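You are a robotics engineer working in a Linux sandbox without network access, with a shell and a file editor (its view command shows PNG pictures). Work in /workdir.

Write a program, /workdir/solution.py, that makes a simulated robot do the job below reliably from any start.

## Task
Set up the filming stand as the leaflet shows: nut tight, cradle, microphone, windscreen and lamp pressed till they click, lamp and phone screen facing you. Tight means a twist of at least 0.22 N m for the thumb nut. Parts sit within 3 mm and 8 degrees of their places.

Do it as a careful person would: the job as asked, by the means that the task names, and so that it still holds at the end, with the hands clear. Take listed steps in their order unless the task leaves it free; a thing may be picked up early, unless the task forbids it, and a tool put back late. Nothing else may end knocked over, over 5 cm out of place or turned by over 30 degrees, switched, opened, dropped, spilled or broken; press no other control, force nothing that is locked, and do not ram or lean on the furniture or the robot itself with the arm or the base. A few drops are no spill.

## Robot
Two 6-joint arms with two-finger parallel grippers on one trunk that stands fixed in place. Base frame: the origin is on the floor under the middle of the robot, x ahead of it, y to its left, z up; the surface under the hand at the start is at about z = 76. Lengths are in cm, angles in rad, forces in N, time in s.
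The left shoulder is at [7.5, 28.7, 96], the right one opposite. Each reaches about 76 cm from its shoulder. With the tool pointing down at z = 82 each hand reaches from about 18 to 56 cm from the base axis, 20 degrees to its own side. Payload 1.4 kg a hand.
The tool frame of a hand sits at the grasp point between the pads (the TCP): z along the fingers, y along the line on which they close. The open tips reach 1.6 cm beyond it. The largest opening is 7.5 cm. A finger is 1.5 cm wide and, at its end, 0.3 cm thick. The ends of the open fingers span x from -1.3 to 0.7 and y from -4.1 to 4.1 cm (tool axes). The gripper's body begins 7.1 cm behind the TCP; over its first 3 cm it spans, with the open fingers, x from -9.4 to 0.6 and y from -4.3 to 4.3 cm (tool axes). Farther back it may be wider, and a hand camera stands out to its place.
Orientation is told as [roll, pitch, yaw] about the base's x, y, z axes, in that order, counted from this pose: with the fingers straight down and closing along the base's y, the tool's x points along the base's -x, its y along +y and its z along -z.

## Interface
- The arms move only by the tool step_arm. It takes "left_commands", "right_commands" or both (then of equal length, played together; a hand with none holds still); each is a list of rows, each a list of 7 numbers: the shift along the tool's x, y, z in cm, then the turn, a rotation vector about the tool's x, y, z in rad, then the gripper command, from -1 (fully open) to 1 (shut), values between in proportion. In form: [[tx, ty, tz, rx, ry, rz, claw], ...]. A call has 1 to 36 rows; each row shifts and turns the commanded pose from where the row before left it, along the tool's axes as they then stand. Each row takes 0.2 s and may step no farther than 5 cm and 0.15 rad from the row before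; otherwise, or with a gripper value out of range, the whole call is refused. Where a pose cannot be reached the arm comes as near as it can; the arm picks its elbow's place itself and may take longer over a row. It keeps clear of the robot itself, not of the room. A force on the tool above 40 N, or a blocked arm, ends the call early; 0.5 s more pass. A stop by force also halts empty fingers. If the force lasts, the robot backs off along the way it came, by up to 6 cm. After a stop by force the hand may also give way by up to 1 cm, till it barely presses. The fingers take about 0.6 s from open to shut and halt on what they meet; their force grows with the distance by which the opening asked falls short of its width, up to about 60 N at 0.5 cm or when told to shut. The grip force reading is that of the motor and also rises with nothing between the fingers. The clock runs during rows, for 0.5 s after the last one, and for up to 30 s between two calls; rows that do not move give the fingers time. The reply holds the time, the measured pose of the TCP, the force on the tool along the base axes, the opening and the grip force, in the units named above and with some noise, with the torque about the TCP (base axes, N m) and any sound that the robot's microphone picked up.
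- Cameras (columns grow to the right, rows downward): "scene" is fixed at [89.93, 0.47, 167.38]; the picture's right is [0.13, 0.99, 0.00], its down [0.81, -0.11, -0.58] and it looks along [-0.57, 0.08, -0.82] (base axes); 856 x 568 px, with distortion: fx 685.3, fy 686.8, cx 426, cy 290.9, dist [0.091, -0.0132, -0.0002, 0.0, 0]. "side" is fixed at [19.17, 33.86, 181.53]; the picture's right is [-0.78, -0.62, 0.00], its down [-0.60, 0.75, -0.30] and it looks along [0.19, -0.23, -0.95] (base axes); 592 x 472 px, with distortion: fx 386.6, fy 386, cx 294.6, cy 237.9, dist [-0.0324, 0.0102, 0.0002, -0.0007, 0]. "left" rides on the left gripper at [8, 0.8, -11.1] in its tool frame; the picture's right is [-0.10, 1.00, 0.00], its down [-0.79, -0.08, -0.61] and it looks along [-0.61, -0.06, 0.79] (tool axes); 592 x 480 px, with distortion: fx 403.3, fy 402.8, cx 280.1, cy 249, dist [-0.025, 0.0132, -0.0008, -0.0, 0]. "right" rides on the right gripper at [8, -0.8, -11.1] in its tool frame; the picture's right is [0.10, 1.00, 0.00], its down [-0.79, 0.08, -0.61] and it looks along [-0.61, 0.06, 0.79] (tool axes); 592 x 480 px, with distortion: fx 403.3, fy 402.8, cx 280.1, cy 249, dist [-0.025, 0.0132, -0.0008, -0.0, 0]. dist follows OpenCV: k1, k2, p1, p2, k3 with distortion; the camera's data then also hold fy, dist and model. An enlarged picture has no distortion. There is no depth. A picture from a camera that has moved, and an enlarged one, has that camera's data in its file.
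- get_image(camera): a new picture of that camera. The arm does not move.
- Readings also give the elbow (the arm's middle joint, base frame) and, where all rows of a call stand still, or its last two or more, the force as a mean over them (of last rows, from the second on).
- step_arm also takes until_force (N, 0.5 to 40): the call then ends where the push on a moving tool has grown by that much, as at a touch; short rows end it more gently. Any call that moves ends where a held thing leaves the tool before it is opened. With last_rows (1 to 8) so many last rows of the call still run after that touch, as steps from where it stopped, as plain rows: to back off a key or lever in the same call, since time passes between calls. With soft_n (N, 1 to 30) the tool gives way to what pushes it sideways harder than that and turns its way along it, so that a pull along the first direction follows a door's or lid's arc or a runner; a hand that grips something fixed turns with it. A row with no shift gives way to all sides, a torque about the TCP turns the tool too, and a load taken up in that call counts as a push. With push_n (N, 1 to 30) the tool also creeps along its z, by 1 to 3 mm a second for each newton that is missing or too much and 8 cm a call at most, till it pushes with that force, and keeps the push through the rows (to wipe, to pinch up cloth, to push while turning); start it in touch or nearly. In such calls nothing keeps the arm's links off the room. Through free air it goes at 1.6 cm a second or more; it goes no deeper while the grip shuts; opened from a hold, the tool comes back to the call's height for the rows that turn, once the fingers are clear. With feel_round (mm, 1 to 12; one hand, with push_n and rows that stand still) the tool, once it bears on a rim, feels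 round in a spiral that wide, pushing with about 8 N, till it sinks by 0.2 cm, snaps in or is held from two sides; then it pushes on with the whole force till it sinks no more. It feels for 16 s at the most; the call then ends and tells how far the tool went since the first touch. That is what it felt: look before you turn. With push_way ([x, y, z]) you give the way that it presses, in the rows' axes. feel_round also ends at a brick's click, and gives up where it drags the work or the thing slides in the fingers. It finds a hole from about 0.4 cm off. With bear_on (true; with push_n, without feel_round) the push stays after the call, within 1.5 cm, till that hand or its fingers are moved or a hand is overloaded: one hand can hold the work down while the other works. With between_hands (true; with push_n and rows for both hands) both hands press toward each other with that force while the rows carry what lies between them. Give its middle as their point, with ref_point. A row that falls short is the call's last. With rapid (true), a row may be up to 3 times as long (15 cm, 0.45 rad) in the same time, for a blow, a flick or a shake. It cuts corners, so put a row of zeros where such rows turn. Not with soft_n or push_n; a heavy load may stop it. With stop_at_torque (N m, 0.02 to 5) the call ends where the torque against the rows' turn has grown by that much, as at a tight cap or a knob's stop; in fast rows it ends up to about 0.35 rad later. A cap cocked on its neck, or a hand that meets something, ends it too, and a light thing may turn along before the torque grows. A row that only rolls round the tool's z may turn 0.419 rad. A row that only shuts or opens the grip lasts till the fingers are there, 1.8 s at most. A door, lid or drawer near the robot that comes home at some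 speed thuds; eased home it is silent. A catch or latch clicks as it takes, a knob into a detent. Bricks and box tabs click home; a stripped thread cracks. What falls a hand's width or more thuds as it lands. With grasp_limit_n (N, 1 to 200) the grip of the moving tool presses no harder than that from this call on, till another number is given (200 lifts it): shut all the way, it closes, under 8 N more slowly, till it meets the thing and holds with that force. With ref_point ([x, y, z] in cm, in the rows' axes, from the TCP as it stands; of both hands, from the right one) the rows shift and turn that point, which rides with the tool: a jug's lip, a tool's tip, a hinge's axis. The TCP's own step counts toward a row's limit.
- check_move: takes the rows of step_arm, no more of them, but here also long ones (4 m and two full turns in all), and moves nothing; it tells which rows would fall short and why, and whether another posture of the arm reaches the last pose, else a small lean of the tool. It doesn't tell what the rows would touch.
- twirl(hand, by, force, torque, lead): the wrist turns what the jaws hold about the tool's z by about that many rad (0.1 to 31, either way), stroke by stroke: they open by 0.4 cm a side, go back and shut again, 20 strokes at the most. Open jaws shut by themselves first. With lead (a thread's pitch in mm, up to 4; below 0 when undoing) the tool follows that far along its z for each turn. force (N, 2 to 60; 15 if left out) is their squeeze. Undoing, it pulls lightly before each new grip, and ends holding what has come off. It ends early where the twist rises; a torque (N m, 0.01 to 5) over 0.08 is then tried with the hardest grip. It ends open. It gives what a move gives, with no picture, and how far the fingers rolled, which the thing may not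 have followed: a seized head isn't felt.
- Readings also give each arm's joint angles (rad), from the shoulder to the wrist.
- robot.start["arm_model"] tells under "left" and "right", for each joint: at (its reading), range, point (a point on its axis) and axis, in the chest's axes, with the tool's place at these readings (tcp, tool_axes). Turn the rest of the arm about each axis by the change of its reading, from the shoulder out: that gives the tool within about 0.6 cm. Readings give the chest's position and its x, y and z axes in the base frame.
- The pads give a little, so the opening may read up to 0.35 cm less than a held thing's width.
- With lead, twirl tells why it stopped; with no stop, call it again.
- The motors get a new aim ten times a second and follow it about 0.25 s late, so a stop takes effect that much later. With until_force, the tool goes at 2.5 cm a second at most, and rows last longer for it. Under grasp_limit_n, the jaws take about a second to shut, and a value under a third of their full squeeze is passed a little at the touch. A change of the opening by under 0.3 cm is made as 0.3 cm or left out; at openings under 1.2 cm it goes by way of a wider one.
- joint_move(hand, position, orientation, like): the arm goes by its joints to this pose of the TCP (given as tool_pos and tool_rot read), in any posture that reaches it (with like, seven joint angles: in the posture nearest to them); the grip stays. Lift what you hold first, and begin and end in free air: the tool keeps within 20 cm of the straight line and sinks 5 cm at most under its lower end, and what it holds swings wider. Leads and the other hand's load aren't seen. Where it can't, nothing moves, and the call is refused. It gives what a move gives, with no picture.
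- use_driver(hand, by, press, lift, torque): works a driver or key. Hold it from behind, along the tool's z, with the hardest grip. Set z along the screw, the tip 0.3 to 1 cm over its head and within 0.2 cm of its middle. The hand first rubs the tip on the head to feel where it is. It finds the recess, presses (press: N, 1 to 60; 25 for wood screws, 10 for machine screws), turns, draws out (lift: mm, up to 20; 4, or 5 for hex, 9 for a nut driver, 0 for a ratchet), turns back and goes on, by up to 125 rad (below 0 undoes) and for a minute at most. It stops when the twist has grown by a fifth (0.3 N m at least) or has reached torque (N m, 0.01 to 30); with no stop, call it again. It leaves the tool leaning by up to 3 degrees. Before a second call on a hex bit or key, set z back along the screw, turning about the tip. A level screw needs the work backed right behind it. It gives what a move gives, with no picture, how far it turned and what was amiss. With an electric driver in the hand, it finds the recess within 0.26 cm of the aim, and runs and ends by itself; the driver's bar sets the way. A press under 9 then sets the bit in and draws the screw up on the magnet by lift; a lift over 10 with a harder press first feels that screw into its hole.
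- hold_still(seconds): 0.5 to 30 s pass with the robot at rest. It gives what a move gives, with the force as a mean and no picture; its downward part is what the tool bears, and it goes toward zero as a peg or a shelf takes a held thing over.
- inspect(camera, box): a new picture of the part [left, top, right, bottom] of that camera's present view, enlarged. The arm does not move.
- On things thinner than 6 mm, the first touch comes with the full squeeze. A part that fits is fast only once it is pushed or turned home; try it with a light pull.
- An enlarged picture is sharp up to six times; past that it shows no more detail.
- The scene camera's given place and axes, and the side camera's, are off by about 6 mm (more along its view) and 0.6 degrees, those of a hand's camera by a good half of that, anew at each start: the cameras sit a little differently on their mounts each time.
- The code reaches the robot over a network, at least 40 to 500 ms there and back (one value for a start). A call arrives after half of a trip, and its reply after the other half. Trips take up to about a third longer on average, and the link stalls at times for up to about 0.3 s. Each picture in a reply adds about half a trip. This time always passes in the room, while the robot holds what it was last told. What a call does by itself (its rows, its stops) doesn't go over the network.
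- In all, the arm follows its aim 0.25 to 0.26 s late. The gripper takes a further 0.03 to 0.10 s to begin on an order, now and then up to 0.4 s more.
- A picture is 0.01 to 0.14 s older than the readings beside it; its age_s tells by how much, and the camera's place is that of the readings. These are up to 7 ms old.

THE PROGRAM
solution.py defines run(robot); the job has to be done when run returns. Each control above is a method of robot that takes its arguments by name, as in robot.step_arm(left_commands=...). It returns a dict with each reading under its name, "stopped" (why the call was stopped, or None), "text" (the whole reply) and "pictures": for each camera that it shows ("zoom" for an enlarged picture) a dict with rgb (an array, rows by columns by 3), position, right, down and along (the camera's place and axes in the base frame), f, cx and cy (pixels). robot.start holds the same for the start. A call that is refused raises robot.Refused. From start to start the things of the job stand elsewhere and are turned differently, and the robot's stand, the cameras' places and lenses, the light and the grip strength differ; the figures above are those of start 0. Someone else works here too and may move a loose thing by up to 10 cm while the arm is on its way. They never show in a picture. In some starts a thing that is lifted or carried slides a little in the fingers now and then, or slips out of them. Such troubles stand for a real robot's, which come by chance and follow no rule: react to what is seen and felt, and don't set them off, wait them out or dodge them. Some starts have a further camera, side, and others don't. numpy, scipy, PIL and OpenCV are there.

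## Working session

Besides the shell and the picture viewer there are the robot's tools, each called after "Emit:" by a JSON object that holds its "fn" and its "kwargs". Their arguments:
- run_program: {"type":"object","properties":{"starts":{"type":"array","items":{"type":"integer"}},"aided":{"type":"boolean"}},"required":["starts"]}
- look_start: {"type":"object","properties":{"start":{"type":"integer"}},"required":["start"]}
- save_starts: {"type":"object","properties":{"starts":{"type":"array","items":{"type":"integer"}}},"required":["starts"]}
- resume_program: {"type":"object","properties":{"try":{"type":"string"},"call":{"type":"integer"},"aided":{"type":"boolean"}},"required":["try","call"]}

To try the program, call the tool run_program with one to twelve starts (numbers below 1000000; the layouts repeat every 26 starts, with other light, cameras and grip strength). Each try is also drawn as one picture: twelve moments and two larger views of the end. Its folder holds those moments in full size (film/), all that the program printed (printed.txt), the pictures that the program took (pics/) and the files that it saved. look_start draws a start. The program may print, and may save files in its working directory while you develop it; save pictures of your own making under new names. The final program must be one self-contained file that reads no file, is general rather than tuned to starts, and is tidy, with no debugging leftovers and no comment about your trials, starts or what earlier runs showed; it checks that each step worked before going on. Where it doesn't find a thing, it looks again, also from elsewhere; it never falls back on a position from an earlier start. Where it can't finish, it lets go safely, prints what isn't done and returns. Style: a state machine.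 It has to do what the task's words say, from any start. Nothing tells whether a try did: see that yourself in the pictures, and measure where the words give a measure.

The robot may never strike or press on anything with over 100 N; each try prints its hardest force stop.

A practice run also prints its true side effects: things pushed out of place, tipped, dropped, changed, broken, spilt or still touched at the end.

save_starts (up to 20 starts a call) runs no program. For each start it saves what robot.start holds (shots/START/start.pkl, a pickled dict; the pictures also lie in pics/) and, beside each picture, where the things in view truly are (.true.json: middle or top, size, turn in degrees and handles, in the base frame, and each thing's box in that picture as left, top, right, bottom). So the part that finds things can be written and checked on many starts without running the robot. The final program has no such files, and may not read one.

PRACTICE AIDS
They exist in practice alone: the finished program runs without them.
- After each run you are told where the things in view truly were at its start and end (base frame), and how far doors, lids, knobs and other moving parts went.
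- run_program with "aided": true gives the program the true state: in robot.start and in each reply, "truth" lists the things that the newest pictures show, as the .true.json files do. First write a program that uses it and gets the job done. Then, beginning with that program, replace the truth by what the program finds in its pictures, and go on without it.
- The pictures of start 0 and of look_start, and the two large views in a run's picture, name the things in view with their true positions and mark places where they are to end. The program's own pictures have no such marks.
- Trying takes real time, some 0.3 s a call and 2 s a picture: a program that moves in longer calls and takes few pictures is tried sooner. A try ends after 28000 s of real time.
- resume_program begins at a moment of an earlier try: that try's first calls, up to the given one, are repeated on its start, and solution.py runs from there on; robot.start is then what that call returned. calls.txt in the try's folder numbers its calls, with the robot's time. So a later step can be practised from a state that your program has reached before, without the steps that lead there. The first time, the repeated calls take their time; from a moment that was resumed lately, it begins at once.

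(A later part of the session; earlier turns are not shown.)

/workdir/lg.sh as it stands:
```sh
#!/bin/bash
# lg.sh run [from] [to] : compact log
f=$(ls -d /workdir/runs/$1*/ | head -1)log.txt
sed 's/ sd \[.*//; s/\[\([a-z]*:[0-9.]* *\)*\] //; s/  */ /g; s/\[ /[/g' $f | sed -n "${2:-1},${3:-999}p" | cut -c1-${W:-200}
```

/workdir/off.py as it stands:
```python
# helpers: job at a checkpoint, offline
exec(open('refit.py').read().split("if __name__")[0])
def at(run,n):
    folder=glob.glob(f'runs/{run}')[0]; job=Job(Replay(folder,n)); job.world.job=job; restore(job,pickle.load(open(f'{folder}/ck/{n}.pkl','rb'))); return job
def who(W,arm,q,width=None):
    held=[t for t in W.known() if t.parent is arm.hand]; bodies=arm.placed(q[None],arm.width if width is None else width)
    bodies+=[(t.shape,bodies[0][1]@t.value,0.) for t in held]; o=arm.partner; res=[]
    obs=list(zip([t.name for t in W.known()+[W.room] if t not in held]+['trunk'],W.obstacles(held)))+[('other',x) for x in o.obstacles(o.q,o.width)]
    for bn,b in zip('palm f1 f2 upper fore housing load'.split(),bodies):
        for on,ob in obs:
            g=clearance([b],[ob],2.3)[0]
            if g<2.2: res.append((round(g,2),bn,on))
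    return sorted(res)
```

```bash
cd /workdir && cat src/plan.py src/grasp.py
```

```text
# ---------------------------------------------------------------- planning

Hold = namedtuple('Hold', 'arm grasp')
Move = namedtuple('Move', 'hold goal aloft onward')  # who holds the part, where it is to go, and the move after that
PLAY = 1.4  # how much wider than a part the fingers open
FIRM = 27  # the hardest push on a part that is to click (N)
MAKESHIFT, NEVER = 5.0, 1000.0  # costs: of grasps that only serve to get a part out of a tight place; of what cannot be done


def backed(T, by):
    return T @ pose(-np.multiply.outer(by, Z))


def raised(T, by):
    return pose(np.multiply.outer(by, Z)) @ T


def tight_cost(gap, least, ample):
    return NEVER if gap < least else 2 * max(1 - gap / ample, 0) ** 2


def reach_costs(holds, poses, rise):
    """How near its limits the arm comes with each hold (rows) at each pose of the part (columns)."""
    costs = np.zeros((len(holds), len(poses)), np.float32)
    for k, (arm, grasp) in enumerate(holds):
        tool = poses @ grasp.T
        q = arm.joints_for(np.array([tool, backed(tool, grasp.depth), raised(tool, rise)]))
        margin = (arm.chain.margin(q) + [[0], [0.04], [0.02]]).min(0)
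        costs[k] = np.where((margin > 0.07 - 0.1 * grasp.slack) & (np.ptp(q, axis=0).max(-1) < 0.9), 0.25 / np.maximum(margin, 0.07), NEVER)
    return costs


def contact_cost(world, hold, thing, T, rise, play=PLAY):
    """How tight it is to hold a part at a pose, to raise it from there, and to come and go with open fingers."""
    (arm, grasp), obstacles = hold, world.obstacles([thing])
    poses = np.concatenate([backed(T @ grasp.T, grasp.depth * np.array([0, 0.5, 1])), raised(T @ grasp.T, rise * np.array([0.5, 1]))])
    q, widths = arm.joints_for(poses), np.minimum(grasp.width + play * np.array([1, 1, 1, 0, 0]), OPEN)
    palm, *bodies = arm.placed(q, widths)
    return (tight_cost(clearance(bodies[:2], obstacles, 0.4).min(), 0.1 - grasp.slack, 0.4)
            + tight_cost(clearance([palm] + bodies[2:], obstacles, 1.2).min(), 0.05 - grasp.slack, 1.2)
            + tight_cost(arm.room(q, widths, [], 1.2).min(), 0.0, 1.2))


def handover_cost(world, thing, giver, taker, T):
    """How tight it is for one hand to take a part from the other at a pose."""
    gaps = []
    for (arm, grasp), (other, grip) in ((giver, taker), (taker, giver)):
        q, width = arm.joints_for(backed(T @ grasp.T, grasp.depth * np.array([0, 0.5, 1]))), min(grasp.width + PLAY, OPEN)
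        bodies = arm.placed(q, width)
        gaps.append(clearance(bodies, other.obstacles(other.joints_for(T @ grip.T), grip.width), 2.0).min())
        if gaps[-1] < 0.3:
            return NEVER
        gaps.append(clearance(bodies + [(thing.shape, np.array([T] * 3), 0.0)], world.obstacles([thing]), 4.0).min() - 2)
        gaps += [clearance(bodies[3:], [(thing.shape, T, 0.0)], 2.0).min(), arm.room(q, width, [], 2.0).min()]
    return tight_cost(min(gaps), 0.3, 2.0)


def crowding(holds):
    """For each pair of holds on a part in the air, how much the hands are in each other's way."""
    balls = np.array([[0, 0, 0.8, 1.0], [-1.5, 0, -2.5, 2.4], [-4, 0, -8, 6.0], [8, 0, -12, 2.2], [-4.4, 0, -17, 5]])
    middles = apply(np.array([hold.grasp.T for hold in holds]), balls[:, :3])
    gaps = functools.reduce(np.minimum, (length(middles[:, None, a] - middles[None, :, b]) - balls[a, 3] - balls[b, 3]
                                         for a, b in itertools.product(range(len(balls)), repeat=2)))
    sides = np.array([hold.arm.sign for hold in holds])
    return np.where((gaps > 0.8) & (sides[:, None] != sides), 2 + 2 / np.maximum(gaps, 0.8), NEVER)


def usable_grasps(thing, arm):
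    """The grasps of a part with which the hand itself keeps off it, each with the way that the fingers go in."""
    usable, part, depths = [], [(thing.shape, np.eye(4), 0.0)], np.arange(2.5, 8.1, 0.5)
    for grasp in GRASPS[thing.name]():
        poses = backed(grasp.T, np.array([0, 2.0]))
        fingers = [(f.shape, poses @ pose(Y * s * (grasp.width / 2 + 0.6)), 0.0) for f, s in zip(arm.fingers, (1, -1))]
        if clearance(fingers + [(arm.hand.shape, poses, 0.5)], part, 0.5).min() > 0.15:
            poses = backed(grasp.T, depths)
            gaps = clearance([(arm.fingers[0].shape, poses @ pose(Y * y), 0.0) for y in (0, -0.3)], part, 1.5)
            usable.append(grasp._replace(depth=depths[np.argmax((gaps > 1.2) | (depths > 7.9))]))
    return usable


def bar_shadow(world):
    """Points of the board that the mounted bar stands over."""
    return apply(world.things['foot'].T @ STEPS[1].seat, world.things['bar'].shape.cloud)[:, :2]


def resting_places(world, thing):
    """Free places on the board at which a part can be set down; one that has tipped over may stay on its side."""
    if thing.name not in RESTS:
        return np.zeros((0, 4, 4))
    spots = world.board.T @ pose(np.mgrid[-11:9.1:4, -34:34.1:4, 0:1].reshape(3, -1).T)
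    taken = np.vstack([apply(other.T, other.shape.cloud) for other in world.known() if other is not thing])
    free = cKDTree(taken[taken[:, 2] > world.board.position[2] + 0.5, :2]).query(spots[:, :2, 3])[0]
    free = np.minimum(free, cKDTree(bar_shadow(world)).query(spots[:, :2, 3])[0] - 2)
    on_foot = (np.abs(apply(inv(world.things['foot'].T), spots[:, :3, 3])[:, :2]) < [6, 10]).all(1)
    spots = spots[(free > thing.shape.half.max() + 2) & ~on_foot]
    spots = spots[np.argsort(np.abs(spots[:, 1, 3]))[:20]]
    rests = [RESTS[thing.name]]
    if thing.name in ROUND and thing.T[2, 2] < 0.8 < rests[0][2, 2]:
        rests.append(pose(thing.shape.half[0] * Z) @ LYING @ pose(-thing.shape.middle))
    return (spots[:, None] @ np.concatenate([headings(thing, rest)[::2] @ rest for rest in rests])).reshape(-1, 4, 4)


def meeting_places(thing):
    """Poses in the air before the robot at which a part can change hands."""
    middles = np.random.default_rng(0).uniform([30, -10, 92], [46, 10, 108], (600, 3))
    return pose(middles, Rotation.random(600, random_state=0).as_matrix()) @ pose(-thing.shape.middle)


class Route:
    """The cheapest chain of holds from where a part is to one of its seats.

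    Reach is tabled for all holds at once; clearance is costly, so it is added only along the chain that is ahead."""

    def __init__(self, world, step, grasps, seats, shunned):
        self.world, self.thing, self.seats = world, world.things[step.part], seats
        self.lift, self.rise = step.lift, step.entry + 1.5
        holds = [Hold(arm, grasp) for arm in world.arms.values() for grasp in grasps]
        self.holder = world.holder(self.thing)
        if self.holder:
            held = inv(self.thing.value)
            like = min(grasps, key=lambda g: length(g.T[:3, 3] - held[:3, 3]) + angle_between(g.T, held) / 20)
            holds.append(Hold(self.holder, like._replace(T=held, slack=0.4)))
            first = np.r_[np.full(len(holds) - 1, NEVER), 0]
        else:
            first = reach_costs(holds, self.thing.T[None], self.lift)[:, 0]
        kept = [k for k, hold in enumerate(holds) if first[k] < NEVER or hold.grasp.cost < MAKESHIFT]
        self.holds, self.first = [holds[k] for k in kept], first[kept]
        self.shunned, tried = shunned, [move.hold for move in shunned]
        self.own = np.array([grasp.cost + 1.5 * sum(arm is other and angle_between(grasp.T, like.T) < 20 for other, like in tried)
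                             for arm, grasp in self.holds])
        self.last = reach_costs(self.holds, seats, self.rise)
        for k, (arm, grasp) in enumerate(self.holds):
            self.last[k] += NEVER * (grasp.cost >= MAKESHIFT and step.seat is not None)
            if step.fasten == 'press':
                give = np.abs(arm.droop(arm.joints_for(seats @ grasp.T), inv(grasp.T)[:3, 3])).max(-1)
                self.last[k] += 60 * give + 0.4 * np.maximum(FIRM - arm.MOST_WOUND / give, 0)
        self.passing, self.checked, self.chosen = None, set(), {}

    def table_passages(self):
        rests, meetings = resting_places(self.world, self.thing), meeting_places(self.thing)
        self.stations, self.crowding = np.concatenate([rests, meetings]), crowding(self.holds)
        self.aloft = np.arange(len(self.stations)) >= len(rests)
        self.through = np.c_[reach_costs(self.holds, rests, self.lift), reach_costs(self.holds, meetings, 0.0)]
        for move in self.shunned:
            self.through += length(self.stations[:, :3, 3] - move.goal[:3, 3]) < 5
        on_board, in_air = ([(part + row).min(1, initial=NEVER) for row in part] for part in np.hsplit(self.through, [len(rests)]))
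        self.passing = 4 + np.minimum(on_board, in_air + self.crowding)

    def check(self, table, index, cost):
        """Adds a test's result to a table's entry, once; tells whether it was there already."""
        if (id(table), index) in self.checked:
            return True
        self.checked.add((id(table), index))
        table[index] += cost()
        return False

    def passage(self, i, j):
        """Chooses where the part passes from one hold to the next; gives what that costs beyond the table's figure."""
        costs = lambda: self.through[i] + self.through[j] + self.aloft * self.crowding[i, j]
        best = NEVER
        for m in np.argsort(costs())[:8]:
            if costs()[m] < best - 0.5:
                extra = handover_cost(self.world, self.thing, self.holds[i], self.holds[j], self.stations[m]) if self.aloft[m] else 0
                for k in () if self.aloft[m] else (i, j):
                    self.check(self.through, (k, m), lambda: contact_cost(self.world, self.holds[k], self.thing, self.stations[m], self.lift))
                if costs()[m] + extra < best:
                    best, self.chosen[i, j] = costs()[m] + extra, m
        return max(4 + best - self.passing[i, j], 0)

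    def cheapest(self):
        """The cheapest chain by the tables as they stand, and its cost."""
        value = end = self.own + self.last.min(1)
        choices = []
        for _ in range(0 if self.passing is None else 2):
            onward = self.own[:, None] + self.passing + value
            choices.insert(0, np.where(end <= onward.min(1), -1, onward.argmin(1)))
            value = np.minimum(end, onward.min(1))
        chain = [int(np.argmin(self.first + value))]
        for choice in choices:
            if choice[chain[-1]] < 0:
                break
            chain.append(int(choice[chain[-1]]))
        return chain, (self.first + value).min()

    def solve(self):
        world, thing, holds = self.world, self.thing, self.holds
        while True:
            chain, cost = self.cheapest()
            a, z, pairs = chain[0], chain[-1], list(zip(chain, chain[1:]))
            seat = int(self.last[z].argmin())
            if self.passing is None and cost > 11:
                self.table_passages()
            elif cost >= NEVER:
                return None
            elif (self.check(self.first, a, lambda: 0 if self.holder else contact_cost(world, holds[a], thing, thing.T, self.lift))
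                  and self.check(self.last, (z, seat), lambda: contact_cost(world, holds[z], thing, self.seats[seat], self.rise, 0.8))
                  and all(self.check(self.passing, pair, lambda: self.passage(*pair)) for pair in pairs)):
                move = Move(holds[z], self.seats[seat], False, None)
                for i, j in pairs[::-1]:
                    move = Move(holds[i], self.stations[self.chosen[i, j]], self.aloft[self.chosen[i, j]], move)
                return move


def widest_stroke(world, nut):
    """The hold and the headings, clockwise, over which a hand can turn the nut the farthest."""
    angles, strokes = np.arange(210, -211, -5), []
    for arm, lean in itertools.product(world.arms.values(), (0, 12, 24, 34, 44, 54)):
        grasp = Grasp(low_pinch([0, 0, 0.4], 0, lean, 0.7), 3.46, 0.0, 5.0)
        tools = pose(nut.position) @ turn(Z, angles) @ grasp.T
        q = arm.joints_for(np.array([tools, raised(tools, -1.0), backed(tools, grasp.depth)]))
        good = (arm.chain.margin(q).min(0) > 0.12) & np.r_[False, np.abs(np.diff(q[0], axis=0)).max(1) < 0.3]
        if good.any():
            good[good] = arm.room(q[0, good], grasp.width + PLAY, world.obstacles([nut]), 0.3) > 0.1
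        strokes += [(Hold(arm, grasp), angles[a:b]) for a, b in np.flatnonzero(np.diff(np.r_[0, good, 0])).reshape(-1, 2)]
    if not strokes:
        raise Setback('no hand can turn it')
    return max(strokes, key=lambda stroke: len(stroke[1]))


def roomiest_drag(world, thing):
    """A hold with the shut fingertips on top of a flat part, and a pose nearby at which the part has more room round it."""
    shape, obstacles, shifts = thing.shape, world.obstacles([thing]), at_height(circle(4.0, 12), 0)
    cloud, taken = apply(thing.T, shape.cloud), np.vstack([apply(T, other.cloud) for other, T, _ in obstacles])
    gaps = cKDTree(taken[taken[:, 2] > cloud[:, 2].min() + 0.5, :2]).query((cloud + shifts[:, None])[..., :2])[0]
    blocked = clearance([(shape, pose(shifts + 0.4 * Z) @ thing.T, 0.0)], obstacles, 0.0) < -0.1
    goal = pose(shifts[np.argmax(np.minimum(gaps, 2.5).mean(1) - 0.08 * shifts[:, 0] - 3 * blocked)]) @ thing.T
    along, holds = np.diag(shape.half)[shape.half.argmax()], []
    for share, heading, lean in itertools.product((0, -0.7, 0.7), range(-90, 91, 15), LEANS[2:]):
        T = low_pinch([*apply(thing.T, shape.middle + share * along)[:2], cloud[:, 2].max()], heading, lean)
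        holds += [Hold(arm, Grasp(inv(thing.T) @ T, 0.0, abs(share))) for arm in world.arms.values()]
    costs = reach_costs(holds, np.array([thing.T, goal]), 3.0).sum(1) + [hold.grasp.cost for hold in holds]
    for k in np.argsort(costs)[:(costs < NEVER).sum()]:
        if all(contact_cost(world, holds[k], thing, T, 3.0, 0.0) < NEVER for T in (thing.T, goal)):
            return Move(holds[k], goal, False, None)


def lookout(world, arm, points):
    """A pose, well clear of all else, from which a hand sees the most of these points between its open fingers."""
    tips = np.mgrid[22:47:4, 12:49:6, 90:107:4].reshape(3, -1).T * [1, arm.sign, 1]
    way, other = points.mean(0) - tips, arm.partner
    poses = tool_pose(tips, np.degrees(np.arctan2(way[:, 1], way[:, 0])), 52 + np.degrees(np.arcsin(unit(way)[:, 2])))
    poses = poses[(arm.chain.margin(arm.joints_for(poses)) > 0.15) & (length(way) > 21)]
    q, eyes = arm.joints_for(poses), (poses @ arm.camera.value)[:, :3, 3]
    obstacles = world.obstacles() + other.obstacles(other.q, other.width)
    hidden = [np.any([shape.hides(apply(inv(T), eye), apply(inv(T), points)) for shape, T, _ in obstacles], 0).mean() for eye in eyes]
    across = length(np.cross(unit(eyes - points.mean(0)), unit(world.lenses['scene'].camera.position - points.mean(0))))
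    room = arm.room(q, OPEN, obstacles, 7.0)
    return poses[np.argmax((1 - np.array(hidden)) * (1 + across) + room / 4 - arm.sweep(q - arm.q) / 300)]


def free_way(world, arm, goal):
    """Joint angles to pass through on a free way to a goal, with what the hand holds."""
    held, other = next((thing for thing in world.known() if thing.parent is arm.hand), None), arm.partner
    obstacles = world.obstacles([held]) + other.obstacles(other.q, other.width)

    def gaps(q):
        return arm.room(q, arm.width, obstacles, 2.3, held)

    def free(a, b):
        q = np.linspace(a, b, 3 + int(arm.sweep(b - a) / 2.5))
        needed = np.minimum((allowed + 0.15 * arm.sweep(q[:, None] - ends)).min(1), ample)
        return all((gaps(q[k::3]) >= needed[k::3]).all() for k in (1, 0, 2))

    def shortened(path):
        for share, side in ((1, 1), (0.5, 1), (0.5, -1), (0.25, 1), (0.25, -1)):
            for i in range(len(path) - 2, 0, -1):
                via = path[i] + share * (path[i + side] - path[i])
                if free(via, path[i - side]):
                    path[i:i + 1] = [via] * (share < 1)
        return path

    ends = np.array([arm.q, goal])
    allowed, ample = gaps(ends) - 0.25, 2.0
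    if free(*ends):
        return [goal]
    rng, trees = world.rng, ([[ends[0]]], [[ends[1]]])
    for k in range(800):
        grown, opposite, ample = trees[k % 2], trees[1 - k % 2], np.clip(2.4 - k / 150, 0.7, 2.0)
        branch = grown[rng.integers(len(grown))]
        toward = branch[-1] + rng.uniform(0, 0.4) * rng.integers(2) * (opposite[0][0] - branch[-1])
        shift = rng.normal([-4, 0, 6], [6, 6, 5]) * rng.uniform(0.3, 1.3) * [1, 1, rng.random() > 0.25]
        via = arm.joints_for(pose(shift) @ arm.pose_at(toward)) + rng.integers(2) * rng.normal(0, 0.002 * min(k, 150), 6)
        via = np.clip(via, *(arm.chain.limits + [0.12, -0.12]).T)
        if arm.chain.margin(via) < 0.05 or not free(branch[-1], via):
            continue
        grown.append(branch + [via])
        for rest in sorted(opposite, key=lambda b: arm.sweep(b[-1] - via))[:2]:
            if free(via, rest[-1]):
                return shortened((grown[-1] + rest[::-1])[::1 if k % 2 == 0 else -1])[1:]
    raise Setback(f'the {arm.side} arm has no free way')


# ---------------------------------------------------------------- the leaflet's steps, and how each part can be held

Grasp = namedtuple('Grasp', 'T width cost depth slack', defaults=[3.5, 0.0])  # T is the tool's pose in the part's frame
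Step = namedtuple('Step', 'part on seat turns entry snug sway squeeze fasten weight lift', defaults=[None, 0.0, 1.2])
LYING = turn(Y, 90)
RESTS = dict(remote=pose(), nut=pose(), windscreen=pose(),
             cradle=pose([-1.58, 0, 0.795]) @ LYING, microphone=pose([-2.0, 0, 1.03]) @ LYING)
STEPS = [  # seat on the part that bears it; turns that look alike; heights at which it meets and binds; tilt allowed
    Step('remote', 'foot', pose(RING), 1, 0.4, 0.22, 6, squeeze=20),
    Step('bar', 'foot', pose(POST + 6.07 * Z), 1, 5.33, 0.0, 18, squeeze=60, weight=2.0),
    Step('nut', 'foot', pose(POST + 7.05 * Z), 24, 4.35, 1.05, 6, squeeze=20, fasten='tighten'),
    Step('cradle', 'bar', pose([0, -13.47, 1]), 2, 0.85, 0.58, 6, squeeze=45, fasten='press', weight=0.3),
    Step('microphone', 'bar', pose([0, 10.5, 1]), 24, 0.85, 0.5, 6, squeeze=45, fasten='press', weight=0.4),
    Step('windscreen', 'microphone', pose(4.02 * Z), 24, 2.25, 0.9, 7, squeeze=12, fasten='press'),
    Step('phone', 'cradle', pose(0.6 * Z), 1, 2.56, 0.0, 6, squeeze=40, weight=1.7, lift=3.4),
    Step('lamp', 'foot', pose(POST + 9.25 * Z), 1, 2.15, 0.9, 6, squeeze=50, fasten='press', weight=1.6, lift=3.4)]
LEANS = (-30, -15, 0, 12, 24, 34, 44)


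def pinch(point, heading, lean, roll=0.0, deep=1.0):
    """The tool's pose with a point between its pads, this deep from their tips."""
    return tool_pose(point, heading, lean, roll) @ pose([0.1 + 0.3 * max(deep - 0.6, 0), 0, deep - 1.66])


def low_pinch(point, heading, lean, deep=0.6, tilt=0.0, width=0.0):
    """A pinch above a point, with the lower fingertip down at its height; tilt leans the hand toward one finger."""
    T = pose(point) @ turn(Z, heading) @ turn(X, tilt) @ pinch((0, 0, 0), 0, lean, deep=deep)
    tips = np.vstack([(FINGER.reshape(-1, 3) + Y * (width / 2 + 0.6)) * [1, side, 1] for side in (1, -1)])
    rise = point[2] - apply(T, tips)[:, 2].min()
    return pose(-rise * T[:3, 2] / -T[2, 2] if tilt else rise * Z) @ T


def lean_cost(lean):
    return (max(lean - 20, 0) / 35) ** 2 + (min(lean, 0) / 35) ** 2


def remote_grasps():
    for heading, lean, tilt in itertools.product(range(0, 360, 15), LEANS, (0, -10, 10)):
        way, slant = turn(Z, heading)[:2, 1], abs(heading % 180 - 90)
        across = (EGG - [0, 0.45]) @ way
        point, width = [*([0, 0.45] + way * (across.max() + across.min()) / 2), 0.2 if slant or tilt else 0.6], np.ptp(across)
        cost = lean_cost(lean) + 5 * bool(slant or tilt) + 2 * math.sin(math.radians(2 * slant)) + 0.2 * abs(tilt)
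        T = low_pinch(point, heading, lean, 0.45, tilt, width)
        yield Grasp(T, width, cost)
        yield Grasp(half_turn(Y, 0.585 * Z) @ T, width, cost + 5)


def round_grasps(width, height, floor, middle, endwise):
    """From above, from the side and, for a part that has tipped over, at these headings across its ends."""
    for heading, lean in itertools.product(range(0, 360, 15), LEANS):
        yield Grasp(low_pinch([0, 0, floor], heading, lean, 0.7), width, lean_cost(lean))
    for heading, lean, side in itertools.product((0, 180), range(55, 131, 15), (1, -1)):
        yield Grasp(pinch([0, 0, middle], heading, side * lean, deep=0.7), width, 4.0)
    for heading, lean, side in itertools.product(endwise, LEANS, (1, -1)):
        yield Grasp(pose(height / 2 * Z) @ inv(LYING) @ pinch((0, 0, 0), side * heading, lean, deep=0.7), height, 5 + lean_cost(lean))


def bar_grasps():
    for y, heading, lean in itertools.product((-5, -2.5, 0, 2.5), (90, -90), LEANS):
        cost = lean_cost(lean) + 0.1 * abs(y + 1)
        yield Grasp(pinch([0, y, 0.5], heading, lean), 3.0, cost)
        for over, tilt in itertools.product((0, 180), (0, -28, 28)):
            low = pose(0.5 * Z) @ turn(Y, over + tilt) @ low_pinch([0, y, -0.9 if tilt else -0.3], heading, lean)
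            yield Grasp(low, 3.0 + 0.1 * bool(tilt), cost + (5 if over or tilt else 3))
    for y, heading, roll in itertools.product((-9, -6, -3.5, 3.5, 6), (-40, -20, 0, 20, 40, 160, 180, 200), (90, -90)):
        yield Grasp(pinch([0, y, 0.5], heading, 90, roll, 1.2), 1.0, 0.5 + 0.1 * abs(y + 1) + 3 * (heading > 90))


def cradle_grasps():
    lying = inv(RESTS['cradle'])
    for y, heading, lean in itertools.product((-3.7, -3.35, -1.9, 1.9, 3.35, 3.7), (90, -90), LEANS):
        yield Grasp(lying @ low_pinch([0, y, 0.25], heading, lean), 3.16, lean_cost(lean) + 0.03 * y * y + 2 * (abs(y) > 3.5))
    for y, heading, lean, tilt in itertools.product((-2.2, 2.2), (90, -90), (0, 24), (-16, 16)):
        yield Grasp(lying @ low_pinch([0, y, 0.2], heading, lean, tilt=tilt, width=3.5), 3.5, 6.0)
    for y, heading, lean in itertools.product((-2.6, 0, 2.6), (90, -90), range(-165, 181, 15)):
        yield Grasp(pinch([0, y, 1.9], heading, lean), 1.59, 0.4 * abs(y) + 5 * (abs(lean) > 90))


def microphone_grasps():
    lying = inv(RESTS['microphone'])
    for x, heading, lean in itertools.product((-0.6, 0.6, 1.4), (0, 180), (-40, *LEANS)):
        yield Grasp(lying @ low_pinch([x, 0, 0.22], heading, lean, 0.8), 2.06, 0.5 * lean_cost(lean) + 0.3 * abs(x))
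    for x, heading, lean, tilt in itertools.product((-0.6, 1.0), (0, 180), (-20, 0, 24), (-18, 18)):
        yield Grasp(lying @ pose(1.03 * Z) @ turn(X, tilt) @ pose(-1.03 * Z) @ low_pinch([x, 0, 0.66], heading, lean, 0.5),
                    2.06, 3.0, slack=0.15)
    for heading, lean in itertools.product((-25, 25, 155, 205), (-20, 0, 24, 40)):
        yield Grasp(lying @ low_pinch([0.3, 0, 0.22], heading, lean, 0.8), 2.9, 6.0)


def phone_grasps():
    points = [(y, z) for y in (-1.6, 1.6) for z in (3.0, 7.3, 10.3)] + [(0, 12.4)]
    for (y, z), heading, lean in itertools.product(points, (90, -90), range(-150, 181, 20)):
        yield Grasp(pinch([0, y, z], heading, lean, deep=1.5), 0.8, 0.1 * math.hypot(y, z - 7.3))
    for z, heading, lean in itertools.product((5.0, 7.3, 10.0, 12.5), (0, 180), range(-130, 131, 20)):
        yield Grasp(pinch([0, 0, z], heading, lean), 7.2, 2.0 + 0.1 * abs(z - 7.3))
    for z, side, heading, lean in itertools.product((2.4, 5.0, 7.3, 9.6, 12.2), (90, -90), (0, 180), LEANS):
        cost = 4.0 + lean_cost(lean) + 0.06 * (z - 7.3) ** 2
        yield Grasp(pose(z * Z) @ turn(Y, side) @ low_pinch([0, 0, -0.22], heading, lean), 7.2, cost)


def lamp_grasps():
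    for hour in (0, 1, 2, 3, 4, 5, 7, 8, 9, 10, 11):
        dial, cost = pose(11.35 * Z) @ turn(X, 30 * hour), 5.5 * math.sin(hour * math.pi / 6) ** 2
        for heading, lean in itertools.product((90, -90), range(-60, 61, 15)):
            yield Grasp(dial @ pinch([0, 0, 6.8], heading, lean, deep=1.2), 2.02, min(2 * cost, 5.5) + 0.3)
        for heading, roll in itertools.product(range(-50, 51, 10), (90, -90)):
            front = dial @ pinch([0, 0, 6.75], heading, 90, roll, 0.6) @ pose(0.5 * X)
            yield Grasp(front, 2.5, cost + 0.5 + (heading / 60) ** 2)
            if heading in (-20, 0, 20):
                yield Grasp(turn(Z, 180) @ front, 2.5, 6.0)


GRASPS = dict(remote=remote_grasps, bar=bar_grasps, nut=lambda: round_grasps(3.46, 1.52, 0.3, 0.9, [90]),
              cradle=cradle_grasps, microphone=microphone_grasps, windscreen=lambda: round_grasps(3.4, 4.0, 0.6, 1.5, [45, 90, 135]),
              phone=phone_grasps, lamp=lamp_grasps)
```

```bash
cd /workdir && grep -n "" runs/044_start99/log.txt | wc -l; W=170 ./lg.sh 044_start99 | grep -n "microphone\|mic" | head -60; cat t28.py; cat src/parts.py
```

```text
366
2: closer microphone [(0.42, [50.0, 32.0, 78.0]), (0.3, [49.0, 32.0, 78.0]), (0.22, [51.0, 34.0, 78.0]), (0.19, [52.0, 32.0, 78.0])] -> 0.67
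249:== 382 microphone plan clock 737 real 1168 cpu 93 mem 379
251:== 382 microphone pick clock 737 real 1168 cpu 94 mem 379
252: 388 see microphone 0.11 v-1 togrip [-8.1 0.3 -80. ]mm [-0.4 0.2 0.4]
253: 390 see microphone 0.04 v-1 togrip [-8.1 0.2 -80. ]mm [-0.5 0.2 0.4]
255:== 390 microphone recover clock 757 real 1193 cpu 99 mem 379
256:== 390 microphone plan clock 757 real 1193 cpu 99 mem 379
257:== 390 microphone search clock 757 real 1193 cpu 99 mem 379
258: closer microphone [(0.3, [56.0, 32.0, 78.0]), (0.26, [56.0, 33.0, 78.0]), (0.25, [57.0, 32.0, 78.0]), (0.24, [57.0, 32.0, 79.0])] -> 0.61
259: find mic 0.61 [57.3 32.4 77.6] up[-1. -0. -0.]
260:== 401 microphone plan clock 776 real 1227 cpu 113 mem 515
265:== 401 microphone recover clock 776 real 1231 cpu 116 mem 515
266:== 401 microphone plan clock 776 real 1231 cpu 116 mem 515
267:== 401 microphone search clock 776 real 1231 cpu 116 mem 515
268: closer microphone [(0.36, [57.0, 32.0, 78.0]), (0.3, [57.0, 33.0, 79.0]), (0.28, [56.0, 16.0, 78.0]), (0.27, [57.0, 32.0, 78.0])] -> 0.54
269: find mic 0.54 [56.7 32.5 78.1] up[-1. 0. 0.]
270:== 414 microphone plan clock 804 real 1281 cpu 136 mem 517
275:== 414 microphone recover clock 804 real 1285 cpu 138 mem 517
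276:== 414 microphone plan clock 804 real 1285 cpu 138 mem 517
277:== 414 microphone search clock 804 real 1285 cpu 138 mem 517
278: closer microphone [(0.35, [57.0, 33.0, 79.0]), (0.31, [57.0, 32.0, 78.0]), (0.3, [57.0, 32.0, 78.0]), (0.29, [59.0, 32.0, 78.0])] -> 0.51
279: find mic 0.51 [57.3 32.4 77.6] up[-1. 0. 0.]
280:== 429 microphone plan clock 837 real 1341 cpu 162 mem 517
285:== 429 microphone recover clock 837 real 1344 cpu 165 mem 517
286:== 429 microphone plan clock 837 real 1344 cpu 165 mem 517
287:== 429 microphone search clock 837 real 1344 cpu 165 mem 517
288: closer microphone [(0.4, [57.0, 32.0, 78.0]), (0.29, [58.0, 32.0, 79.0]), (0.29, [57.0, 32.0, 78.0]), (0.27, [58.0, 32.0, 78.0])] -> 0.51
289: find mic 0.51 [57.3 32.4 77.6] up[-1. -0. 0.]
290:== 442 microphone plan clock 877 real 1391 cpu 183 mem 546
295:== 442 microphone recover clock 877 real 1394 cpu 185 mem 546
296:== 442 microphone plan clock 877 real 1394 cpu 185 mem 546
297:== 442 microphone search clock 877 real 1394 cpu 185 mem 546
298: closer microphone [(0.37, [57.0, 32.0, 78.0]), (0.27, [58.0, 33.0, 79.0]), (0.24, [57.0, 33.0, 78.0]), (0.23, [56.0, 16.0, 78.0])] -> 0.55
299: find mic 0.55 [56.7 32.5 78.1] up[-1. 0. 0.]
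300:== 452 microphone plan clock 910 real 1428 cpu 197 mem 546
305:== 452 microphone recover clock 910 real 1431 cpu 199 mem 546
306:== 452 microphone plan clock 910 real 1431 cpu 199 mem 546
307:== 452 microphone search clock 910 real 1431 cpu 199 mem 546
308: closer microphone [(0.4, [57.0, 33.0, 79.0]), (0.39, [57.0, 32.0, 78.0]), (0.34, [57.0, 32.0, 78.0]), (0.32, [57.0, 32.0, 78.0])] -> 0.51
309: find mic 0.51 [57.3 32.4 77.6] up[-1. -0. 0.]
310:== 470 microphone plan clock 934 real 1495 cpu 229 mem 546
315:== 470 microphone recover clock 934 real 1498 cpu 232 mem 546
316:== 470 microphone plan clock 934 real 1498 cpu 232 mem 546
317:== 470 microphone search clock 934 real 1498 cpu 232 mem 546
318: closer microphone [(0.4, [57.0, 32.0, 78.0]), (0.36, [57.0, 32.0, 78.0]), (0.28, [56.0, 32.0, 78.0]), (0.26, [55.0, 34.0, 78.0])] -> 0.50
319: find mic 0.50 [57.3 32.4 77.6] up[-1. -0. 0.]
320:== 481 microphone plan clock 980 real 1539 cpu 246 mem 601
325:== 481 microphone recover clock 980 real 1541 cpu 249 mem 601
326:== 481 microphone plan clock 980 real 1541 cpu 249 mem 601
327:== 481 microphone search clock 980 real 1541 cpu 249 mem 601
328: closer microphone [(0.36, [57.0, 32.0, 78.0]), (0.3, [58.0, 33.0, 79.0]), (0.25, [58.0, 32.0, 78.0]), (0.24, [54.0, 16.0, 78.0])] -> 0.55
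329: find mic 0.55 [56.7 32.5 78.1] up[-1. 0. 0.]
330:== 491 microphone plan clock 1010 real 1573 cpu 260 mem 601
335:== 491 microphone recover clock 1010 real 1576 cpu 263 mem 601
336:== 491 microphone plan clock 1010 real 1576 cpu 263 mem 601
337:== 491 microphone search clock 1010 real 1576 cpu 263 mem 601
338: closer microphone [(0.36, [58.0, 32.0, 78.0]), (0.3, [57.0, 33.0, 79.0]), (0.3, [57.0, 32.0, 78.0]), (0.3, [58.0, 32.0, 78.0])] -> 0.50
339: find mic 0.50 [57.3 32.4 77.6] up[-1. -0. 0.]
340:== 505 microphone plan clock 1033 real 1621 cpu 285 mem 601
345:== 505 microphone recover clock 1033 real 1624 cpu 287 mem 601
exec(open('off.py').read())
job=at(sys.argv[1],int(sys.argv[2])); W=job.world; t=job.thing; step=job.step
print(apply(inv(W.board.T),t.position).round(1), t.T[:3,2].round(2), W.board.position)
G=usable_grasps(t,W.arms['left']); holds=[Hold(a,g) for a in W.arms.values() for g in G]
c=reach_costs(holds,t.T[None],step.lift)[:,0]
for h,cc in zip(holds,c):
    if cc<NEVER:
        T=t.T@h.grasp.T; W.missing.add(t)
        print(h.arm.side,hl(T),'%.1f %.1f'%(h.grasp.cost,cc),contact_cost(W,h,t,t.T,step.lift)<NEVER,[(float(a),b,c) for a,b,c in who(W,h.arm,h.arm.joints_for(T),h.grasp.width+PLAY)[:3]])
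print(len(G),(c<NEVER).sum())


# ---------------------------------------------------------------- the kit (z is up from each part's base)

POST, RING = np.array([2.8, 0, 0]), np.array([-2.8, 0, 1.43])  # on the foot
UPRIGHT = turn(-Y, 90)  # stands a slab on its edge, its face toward -x
EGG = np.array([[1.65 * math.sin(a) * (1 - 0.22 * math.cos(a)), -2.5 * math.cos(a)] for a in np.arange(16) * math.pi / 8])


def wedge(near, far, depth):
    return np.array([[depth, far], [-depth, near], [-depth, -near], [depth, -far]]) / 2


def board_shape():
    shape = Shape(1.0).loft(box((-17, 17), (-43, 43), (-0.9, 0)), METAL)
    for y in (7, -9):
        shape.loft(prism(rectangle(5.95, 0.95), [(0, 0), (0, 0.93), (0.1, 1.03)]), WOOD, pose([-12, y, 0]), base=METAL)
    for T, outline, hole in ((pose([-4, -22, 0]), rectangle(3.2, 4.4), rectangle(1.13, 1.13)),
                             (pose([-4, 18, 0]), rectangle(3.2, 3.2), circle(0.47))):
        shape.loft(prism(outline, [(0, 0), (0, 1.21)]), WOOD, T, base=METAL).mark(hole, 1.21, DARK, METAL, T)
    shape.loft(prism(rectangle(9.2, 2.8), [(0, 0), (0, 2.2)]), WOOD, pose([7.5, -32, 0]), base=METAL)
    shape.solid(box((-0.5, 0.5), (-0.5, 0.5), (1.18, 3.4)), pose([7, 30, 0]))
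    return shape.loft(lathe([(2.17, 0), (2.17, 1.18)]), WOOD, pose([7, 30, 0]), base=METAL)


def foot_shape():
    T = pose(POST)
    shape = Shape().loft(prism(rectangle(12, 19, 1.82), rounded(0, 1.43, 0.16)), DARK)
    shape.loft(lathe([(1.99, 1.43), (1.99, 1.82), (1.29, 2.23)]), DARK, T, base=DARK)
    shape.loft(lathe([(1.29, 2.23), (1.29, 5.97), (1.19, 6.07)]), DARK, T, base=DARK)
    shape.loft(prism(wedge(1.88, 1.15, 1.42), [(0, 6.07), (0, 6.76), (0.1, 7.03)]), METAL, T, base=DARK)
    shape.loft(lathe([(0.59, 7.03), (0.59, 9.0)]), METAL, T, base=METAL)
    shape.loft(prism(rectangle(0.545, 1.0), [(0, 9.2), (0, 11.25), (0.08, 11.4)]), METAL, T, base=METAL)
    rim = prism(EGG, [(-0.37, 0), (-0.37, 0.4), (-0.05, 0.4), (-0.05, 0), (0.3, 0)])
    for k in range(len(EGG)):
        shape.solid(rim[:4, [k - 1, k]].swapaxes(0, 1), pose(RING))
    return shape.loft(rim, [RED, RED, RED, DARK], pose(RING), solid=False, base=DARK)


def remote_shape():
    return Shape().loft(prism(EGG, [(0, 0), (0, 1.17)]), LIGHT).mark(circle(0.8) + [0, 0.71], 1.24, RED, LIGHT)


def bar_shape():
    outline = np.array([[1.5, -15.9], [1.5, 11.3], [0.8, 11.9], [-0.8, 11.9], [-1.5, 11.3], [-1.5, -15.9]])
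    shape = Shape().loft(prism(outline, [(0, 0), (0, 1)]), METAL)
    for z, T, key in ((1, pose(), wedge(2.01, 1.26, 1.48)), (0, turn(Y, 180), wedge(1.26, 2.01, 1.48))):
        for hole in (key, rectangle(1.15, 1.15) + [0, -13.47], circle(0.435) + [0, 10.5]):
            shape.mark(hole, z, DARK, METAL, T)
    return shape.mark(circle(1.06) + [0, 10.5], 1.02, RED, METAL).mark(circle(0.55) + [0, 10.5], 1.02, METAL, RED)


def nut_shape():
    return Shape().loft(lathe([(1.61, 0), (1.73, 0.12), (1.73, 1.4), (1.61, 1.52)]), RED).mark(circle(0.62), 1.52, DARK, METAL)


def cradle_shape():
    shape = Shape().loft(prism(rectangle(1.59, 7.9), [(0, 0), (0, 3.16)]), DARK).mark(rectangle(0.92, 7.28), 3.16, DARK, METAL)
    return shape.loft(prism(rectangle(1.11, 1.11), [(0.07, -0.91), (0, -0.66), (0, 0)]), METAL)


def microphone_shape():
    body = lathe([(0.95, 0), (1.03, 0.08), (1.03, 3.02), (1.03, 3.33), (1.03, 3.94), (0.95, 4.02)])
    shape = Shape().loft(body, [DARK, DARK, RED, DARK, DARK]).loft(lathe([(0.29, -0.9), (0.36, -0.71), (0.36, 0)]), METAL)
    return shape.loft(lathe([(0.8, 4.02), (0.8, 5.78), (0.52, 6.22)]), METAL, base=DARK)


def windscreen_shape(squash=np.zeros(3)):
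    """The foam, shrunk along a way by that vector's length."""
    rings = lathe([(1.5, 0), (1.7, 0.3), (1.7, 2.19), (1.55, 3.1), (1.09, 3.77), (0.05, 4.0)])
    return Shape().loft(rings - ((rings - 2 * Z) @ unit(squash))[..., None] * squash, RED)


def phone_shape():
    T, rings = pose(7.35 * Z) @ UPRIGHT, prism(rectangle(14.52, 7.0), [(0.08, -0.38), (-0.06, -0.26), (0, 0.38), (0.1, 0.38)])
    shape = Shape().loft(rings, [METAL, METAL, DARK], T)
    shape.plain = len(shape.ends)
    for up in (4.45, 5.95):
        shape.mark(circle(0.58) + [up, 2.2], 0.4, DARK, METAL, T @ turn(X, 180))
    return shape.mark(circle(0.215) + [6.68, 0], 0.4, METAL, DARK, T)


def lamp_shape():
    T = pose(11.35 * Z) @ UPRIGHT
    outer = [(7.72, -0.96), (7.92, -0.88), (8.0, -0.68), (8.0, 0.39), (8.0, 0.65), (7.88, 0.94), (7.59, 1.06)]
    rings = lathe([(5.89, -0.96), *outer, *[(13.61 - r, z) for r, z in outer[::-1]]], 64)
    shape = Shape(0.8).loft(rings, [DARK] * 4 + [LIGHT] * 7 + [DARK] * 3, T, solid=False, creases=False)
    for k in range(0, 64, 4):
        shape.solid(rings[[1, 3, 5, 7, 8, 10, 12, 14]][:, [k, (k + 4) % 64]].swapaxes(0, 1), T)
    return shape.loft(lathe([(1.18, 0), (1.18, 3.2)]), DARK)
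```

```bash
cd /workdir && W=220 ./lg.sh 044_start99 240 266; ls runs/044_start99 runs/044_start99/ov | head -40; ls runs/044_start99/pics | grep -E "^(37|38|39|40)" | head -60; sed -n 375,395p runs/044_start99/calls.txt | cut -c1-220
```

```text
== 373 cradle press clock 725 real 1140 cpu 93 mem 379
 374 push rows 3 F [-0.7 1.1 6.1] M [0.17 0.02 0.07] w 3.12 off [0.7 -0.8 3. ]
 375 push rows 3 F [-0.9 -0.2 7.3] M [0.24 -0.11 0.01] w 3.12 off [0.9 0.1 1.3]
 376 push rows 3 F [-0.1 -0.4 9.9] M [0.23 -0.09 0.05] w 3.12 off [-1.5 -2.6 -1.2]
 >> 377 heard: snap
 377 push rows 3 F [-0.2 1. 13. ] M [0.28 -0.11 -0.01] w 3.12 off [-0.4 -0. -8.9]
 378 push rows 6 F [-2.3 1.4 1.2] M [-0.04 -0.03 -0.03] w 3.12 off [0.8 1.5 1. ]
== 378 cradle release clock 734 real 1162 cpu 93 mem 379
 382 see cradle 0.72 v194 toseat [-0.1 -0.2 0.6]mm [0.2 -0.5 -0.2]
== 382 microphone plan clock 737 real 1168 cpu 93 mem 379
 route L2.1[-0.8 -0. 2.1] [50. 32. 78.3] h2 l45 > [58.5 15.5 85.6] h44 l46 cost 3.7
== 382 microphone pick clock 737 real 1168 cpu 94 mem 379
 388 see microphone 0.11 v-1 togrip [-8.1 0.3 -80. ]mm [-0.4 0.2 0.4]
 390 see microphone 0.04 v-1 togrip [-8.1 0.2 -80. ]mm [-0.5 0.2 0.4]
 !! SETBACK it does not show where it was
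== 390 microphone recover clock 757 real 1193 cpu 99 mem 379
== 390 microphone plan clock 757 real 1193 cpu 99 mem 379
== 390 microphone search clock 757 real 1193 cpu 99 mem 379
 closer microphone [(0.3, [56.0, 32.0, 78.0]), (0.26, [56.0, 33.0, 78.0]), (0.25, [57.0, 32.0, 78.0]), (0.24, [57.0, 32.0, 79.0])] -> 0.61
 find mic 0.61 [57.3 32.4 77.6] up[-1. -0. -0.]
== 401 microphone plan clock 776 real 1227 cpu 113 mem 515
 route cost 1001.8
 route cost 1001.8
 route cost 1001.8
 !! SETBACK no hold takes it to its place
== 401 microphone recover clock 776 real 1231 cpu 116 mem 515
== 401 microphone plan clock 776 real 1231 cpu 116 mem 515
runs/044_start99:
calls.txt
ck
film
film.png
lags.pkl
log.txt
ov
pics
printed.txt
raw
sights
solution.py
start.pkl

runs/044_start99/ov:
0006_left.jpg
0006_right.jpg
0006_scene.jpg
0006_side.jpg
0008_left.jpg
0008_side.jpg
0012_right.jpg
0012_side.jpg
0014_right.jpg
0017_right.jpg
0023_right.jpg
0023_scene.jpg
0025_right.jpg
0031_right.jpg
0036_left.jpg
0036_right.jpg
0039_left.jpg
0042_left.jpg
0046_left.jpg
0046_right.jpg
0049_left.jpg
0049_right.jpg
0052_left.jpg
0052_right.jpg
372_right.json
372_right.png
373_zoom.json
373_zoom.png
375_right.json
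375_right.png
382_right.json
382_right.png
386_left.json
386_left.png
387_zoom.json
387_zoom.png
390_left.json
390_left.png
392_left.json
392_left.png
395_left.json
395_left.png
396_zoom.json
396_zoom.png
402_right.json
402_right.png
403_left.json
403_left.png
404_zoom.json
404_zoom.png
408_left.json
408_left.png
409_zoom.json
409_zoom.png
375 729.5 s step_arm
376 730.9 s step_arm
377 732.3 s step_arm
378 734.3 s step_arm
379 735.5 s step_arm
380 737.3 s step_arm
381 737.3 s get_image
382 737.8 s inspect
383 744.3 s step_arm
384 745.5 s step_arm
385 753.6 s step_arm
386 757.4 s step_arm
387 757.4 s get_image
388 758.4 s inspect
389 760.0 s get_image
390 760.7 s inspect
391 768.1 s step_arm
392 769.3 s step_arm
393 774.7 s step_arm
394 775.7 s step_arm
395 775.7 s get_image
```

```bash
cd /workdir && python3 t28.py 044_start99 401 | cut -c1-200 | tail -50
```

```text
[ 9.2 26.6  1.1] [-1.    0.05 -0.  ] [50.9   5.52 76.52]
left [58.2 32.3 78.5] h-3 l12 0.2 0.9 False [(-3.13, 'palm', 'lamp'), (-0.8, 'f2', 'lamp'), (-0.63, 'f1', 'lamp')]
left [58.1 32.3 78.5] h-3 l24 0.2 0.4 False [(-2.67, 'palm', 'lamp'), (-1.68, 'housing', 'lamp'), (-0.69, 'f2', 'lamp')]
left [57.9 32.3 78.4] h-3 l34 0.3 0.3 False [(-2.54, 'housing', 'lamp'), (-1.41, 'palm', 'lamp'), (-0.95, 'f2', 'lamp')]
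left [57.8 32.3 78.3] h-3 l44 0.4 0.3 False [(-1.43, 'palm', 'lamp'), (-1.24, 'housing', 'lamp'), (-0.92, 'f2', 'lamp')]
left [57.  32.4 78.5] h-3 l12 0.2 0.7 False [(-3.25, 'palm', 'lamp'), (-0.73, 'f2', 'lamp'), (-0.59, 'f1', 'lamp')]
left [56.9 32.4 78.5] h-3 l24 0.2 0.4 False [(-2.14, 'housing', 'lamp'), (-1.66, 'palm', 'lamp'), (-0.84, 'f2', 'lamp')]
left [56.7 32.4 78.4] h-3 l34 0.3 0.3 False [(-2.27, 'housing', 'lamp'), (-1.45, 'palm', 'lamp'), (-0.91, 'f2', 'lamp')]
left [56.6 32.4 78.3] h-3 l44 0.4 0.3 False [(-1.44, 'palm', 'lamp'), (-0.9, 'f2', 'lamp'), (-0.58, 'f1', 'board')]
left [56.2 32.4 78.5] h-3 l12 0.4 0.6 False [(-3.13, 'palm', 'lamp'), (-0.89, 'housing', 'lamp'), (-0.83, 'f2', 'lamp')]
left [56.1 32.4 78.5] h-3 l24 0.4 0.4 False [(-2.53, 'housing', 'lamp'), (-1.31, 'palm', 'lamp'), (-0.78, 'f2', 'lamp')]
left [55.9 32.4 78.4] h-3 l34 0.5 0.3 False [(-1.91, 'housing', 'lamp'), (-1.41, 'palm', 'lamp'), (-0.86, 'f2', 'lamp')]
left [55.8 32.5 78.3] h-3 l44 0.7 0.3 False [(-1.05, 'palm', 'lamp'), (-0.98, 'palm', 'windscreen'), (-0.82, 'f2', 'lamp')]
left [58.  31.9 78.9] h32 l30 3.0 0.4 False [(-3.17, 'palm', 'lamp'), (-0.74, 'f1', 'lamp'), (-0.18, 'housing', 'lamp')]
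left [58.  32.8 78.9] h-38 l30 3.0 0.5 False [(-2.57, 'palm', 'lamp'), (-2.04, 'housing', 'lamp'), (-0.95, 'f1', 'lamp')]
left [56.4 32.  78.9] h32 l30 3.0 0.4 False [(-2.37, 'palm', 'lamp'), (-0.55, 'f1', 'lamp'), (-0.33, 'housing', 'lamp')]
left [56.4 32.8 78.9] h-38 l30 3.0 0.4 False [(-2.27, 'housing', 'lamp'), (-1.22, 'palm', 'lamp'), (-0.96, 'f1', 'lamp')]
left [57.2 32.6 78.5] h-28 l24 6.0 0.4 False [(-1.89, 'palm', 'lamp'), (-1.77, 'housing', 'lamp'), (-1.09, 'f1', 'lamp')]
left [57.1 32.7 78.4] h-28 l40 6.0 0.3 False [(-2.63, 'housing', 'lamp'), (-1.41, 'palm', 'lamp'), (-1.13, 'f1', 'lamp')]
left [57.2 32.2 78.5] h22 l24 6.0 0.4 False [(-2.29, 'palm', 'lamp'), (-1.61, 'housing', 'lamp'), (-0.77, 'f2', 'lamp')]
left [57.  32.1 78.4] h22 l40 6.0 0.3 False [(-1.41, 'palm', 'lamp'), (-0.85, 'f2', 'lamp'), (-0.74, 'f1', 'lamp')]
86 20
```

```bash
cd /workdir && ls runs/044_start99/pics | tail -150 | grep png | tr '\n' ' '; ls runs/044_start99/film; ls runs/044_start99/ov | tail -40 | tr '\n' ' '
```

```text
475_zoom.png 476_zoom.png 477_zoom.png 482_scene.png 483_left.png 484_right.png 485_scene.png 486_side.png 487_zoom.png 488_zoom.png 489_zoom.png 490_zoom.png 495_scene.png 496_left.png 497_right.png 498_scene.png 499_side.png 500_zoom.png 505_scene.png 506_left.png 507_right.png 508_scene.png 509_side.png 510_zoom.png 511_zoom.png 512_zoom.png 513_zoom.png 514_zoom.png 515_zoom.png 516_zoom.png 517_zoom.png 518_zoom.png 523_scene.png 524_left.png 525_right.png 526_scene.png 527_side.png 528_zoom.png 529_zoom.png 534_scene.png 535_left.png 536_right.png 537_scene.png 538_side.png 539_zoom.png 544_scene.png 545_left.png 546_right.png 547_scene.png 548_side.png 549_zoom.png 550_zoom.png 551_zoom.png 552_zoom.png 553_zoom.png 558_scene.png 559_left.png 560_right.png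 561_scene.png 562_side.png 563_zoom.png 564_zoom.png 565_zoom.png 566_zoom.png 571_scene.png 572_left.png 573_right.png 574_scene.png 575_side.png 576_zoom.png 577_zoom.png 578_zoom.png 579_zoom.png 580_zoom.png 581_zoom.png 00_0s.png
01_56s.png
02_115s.png
03_240s.png
04_381s.png
05_589s.png
06_776s.png
07_837s.png
08_910s.png
09_1010s.png
10_1072s.png
11_1140s.png
0470_scene.jpg 0470_side.jpg 0479_left.jpg 0479_right.jpg 0479_scene.jpg 0479_side.jpg 0481_left.jpg 0481_scene.jpg 0490_left.jpg 0490_right.jpg 0490_scene.jpg 0490_side.jpg 0491_left.jpg 0500_left.jpg 0500_right.jpg 0500_scene.jpg 0500_side.jpg 0502_left.jpg 0502_scene.jpg 0505_left.jpg 0505_scene.jpg 0505_side.jpg 0514_left.jpg 0514_right.jpg 0514_scene.jpg 0514_side.jpg 0516_left.jpg 0516_scene.jpg 0518_scene.jpg 0518_side.jpg 0527_left.jpg 0527_right.jpg 0527_scene.jpg 0527_side.jpg 0528_left.jpg 0530_left.jpg 0530_side.jpg 0533_left.jpg 0533_scene.jpg 0533_side.jpg 
```

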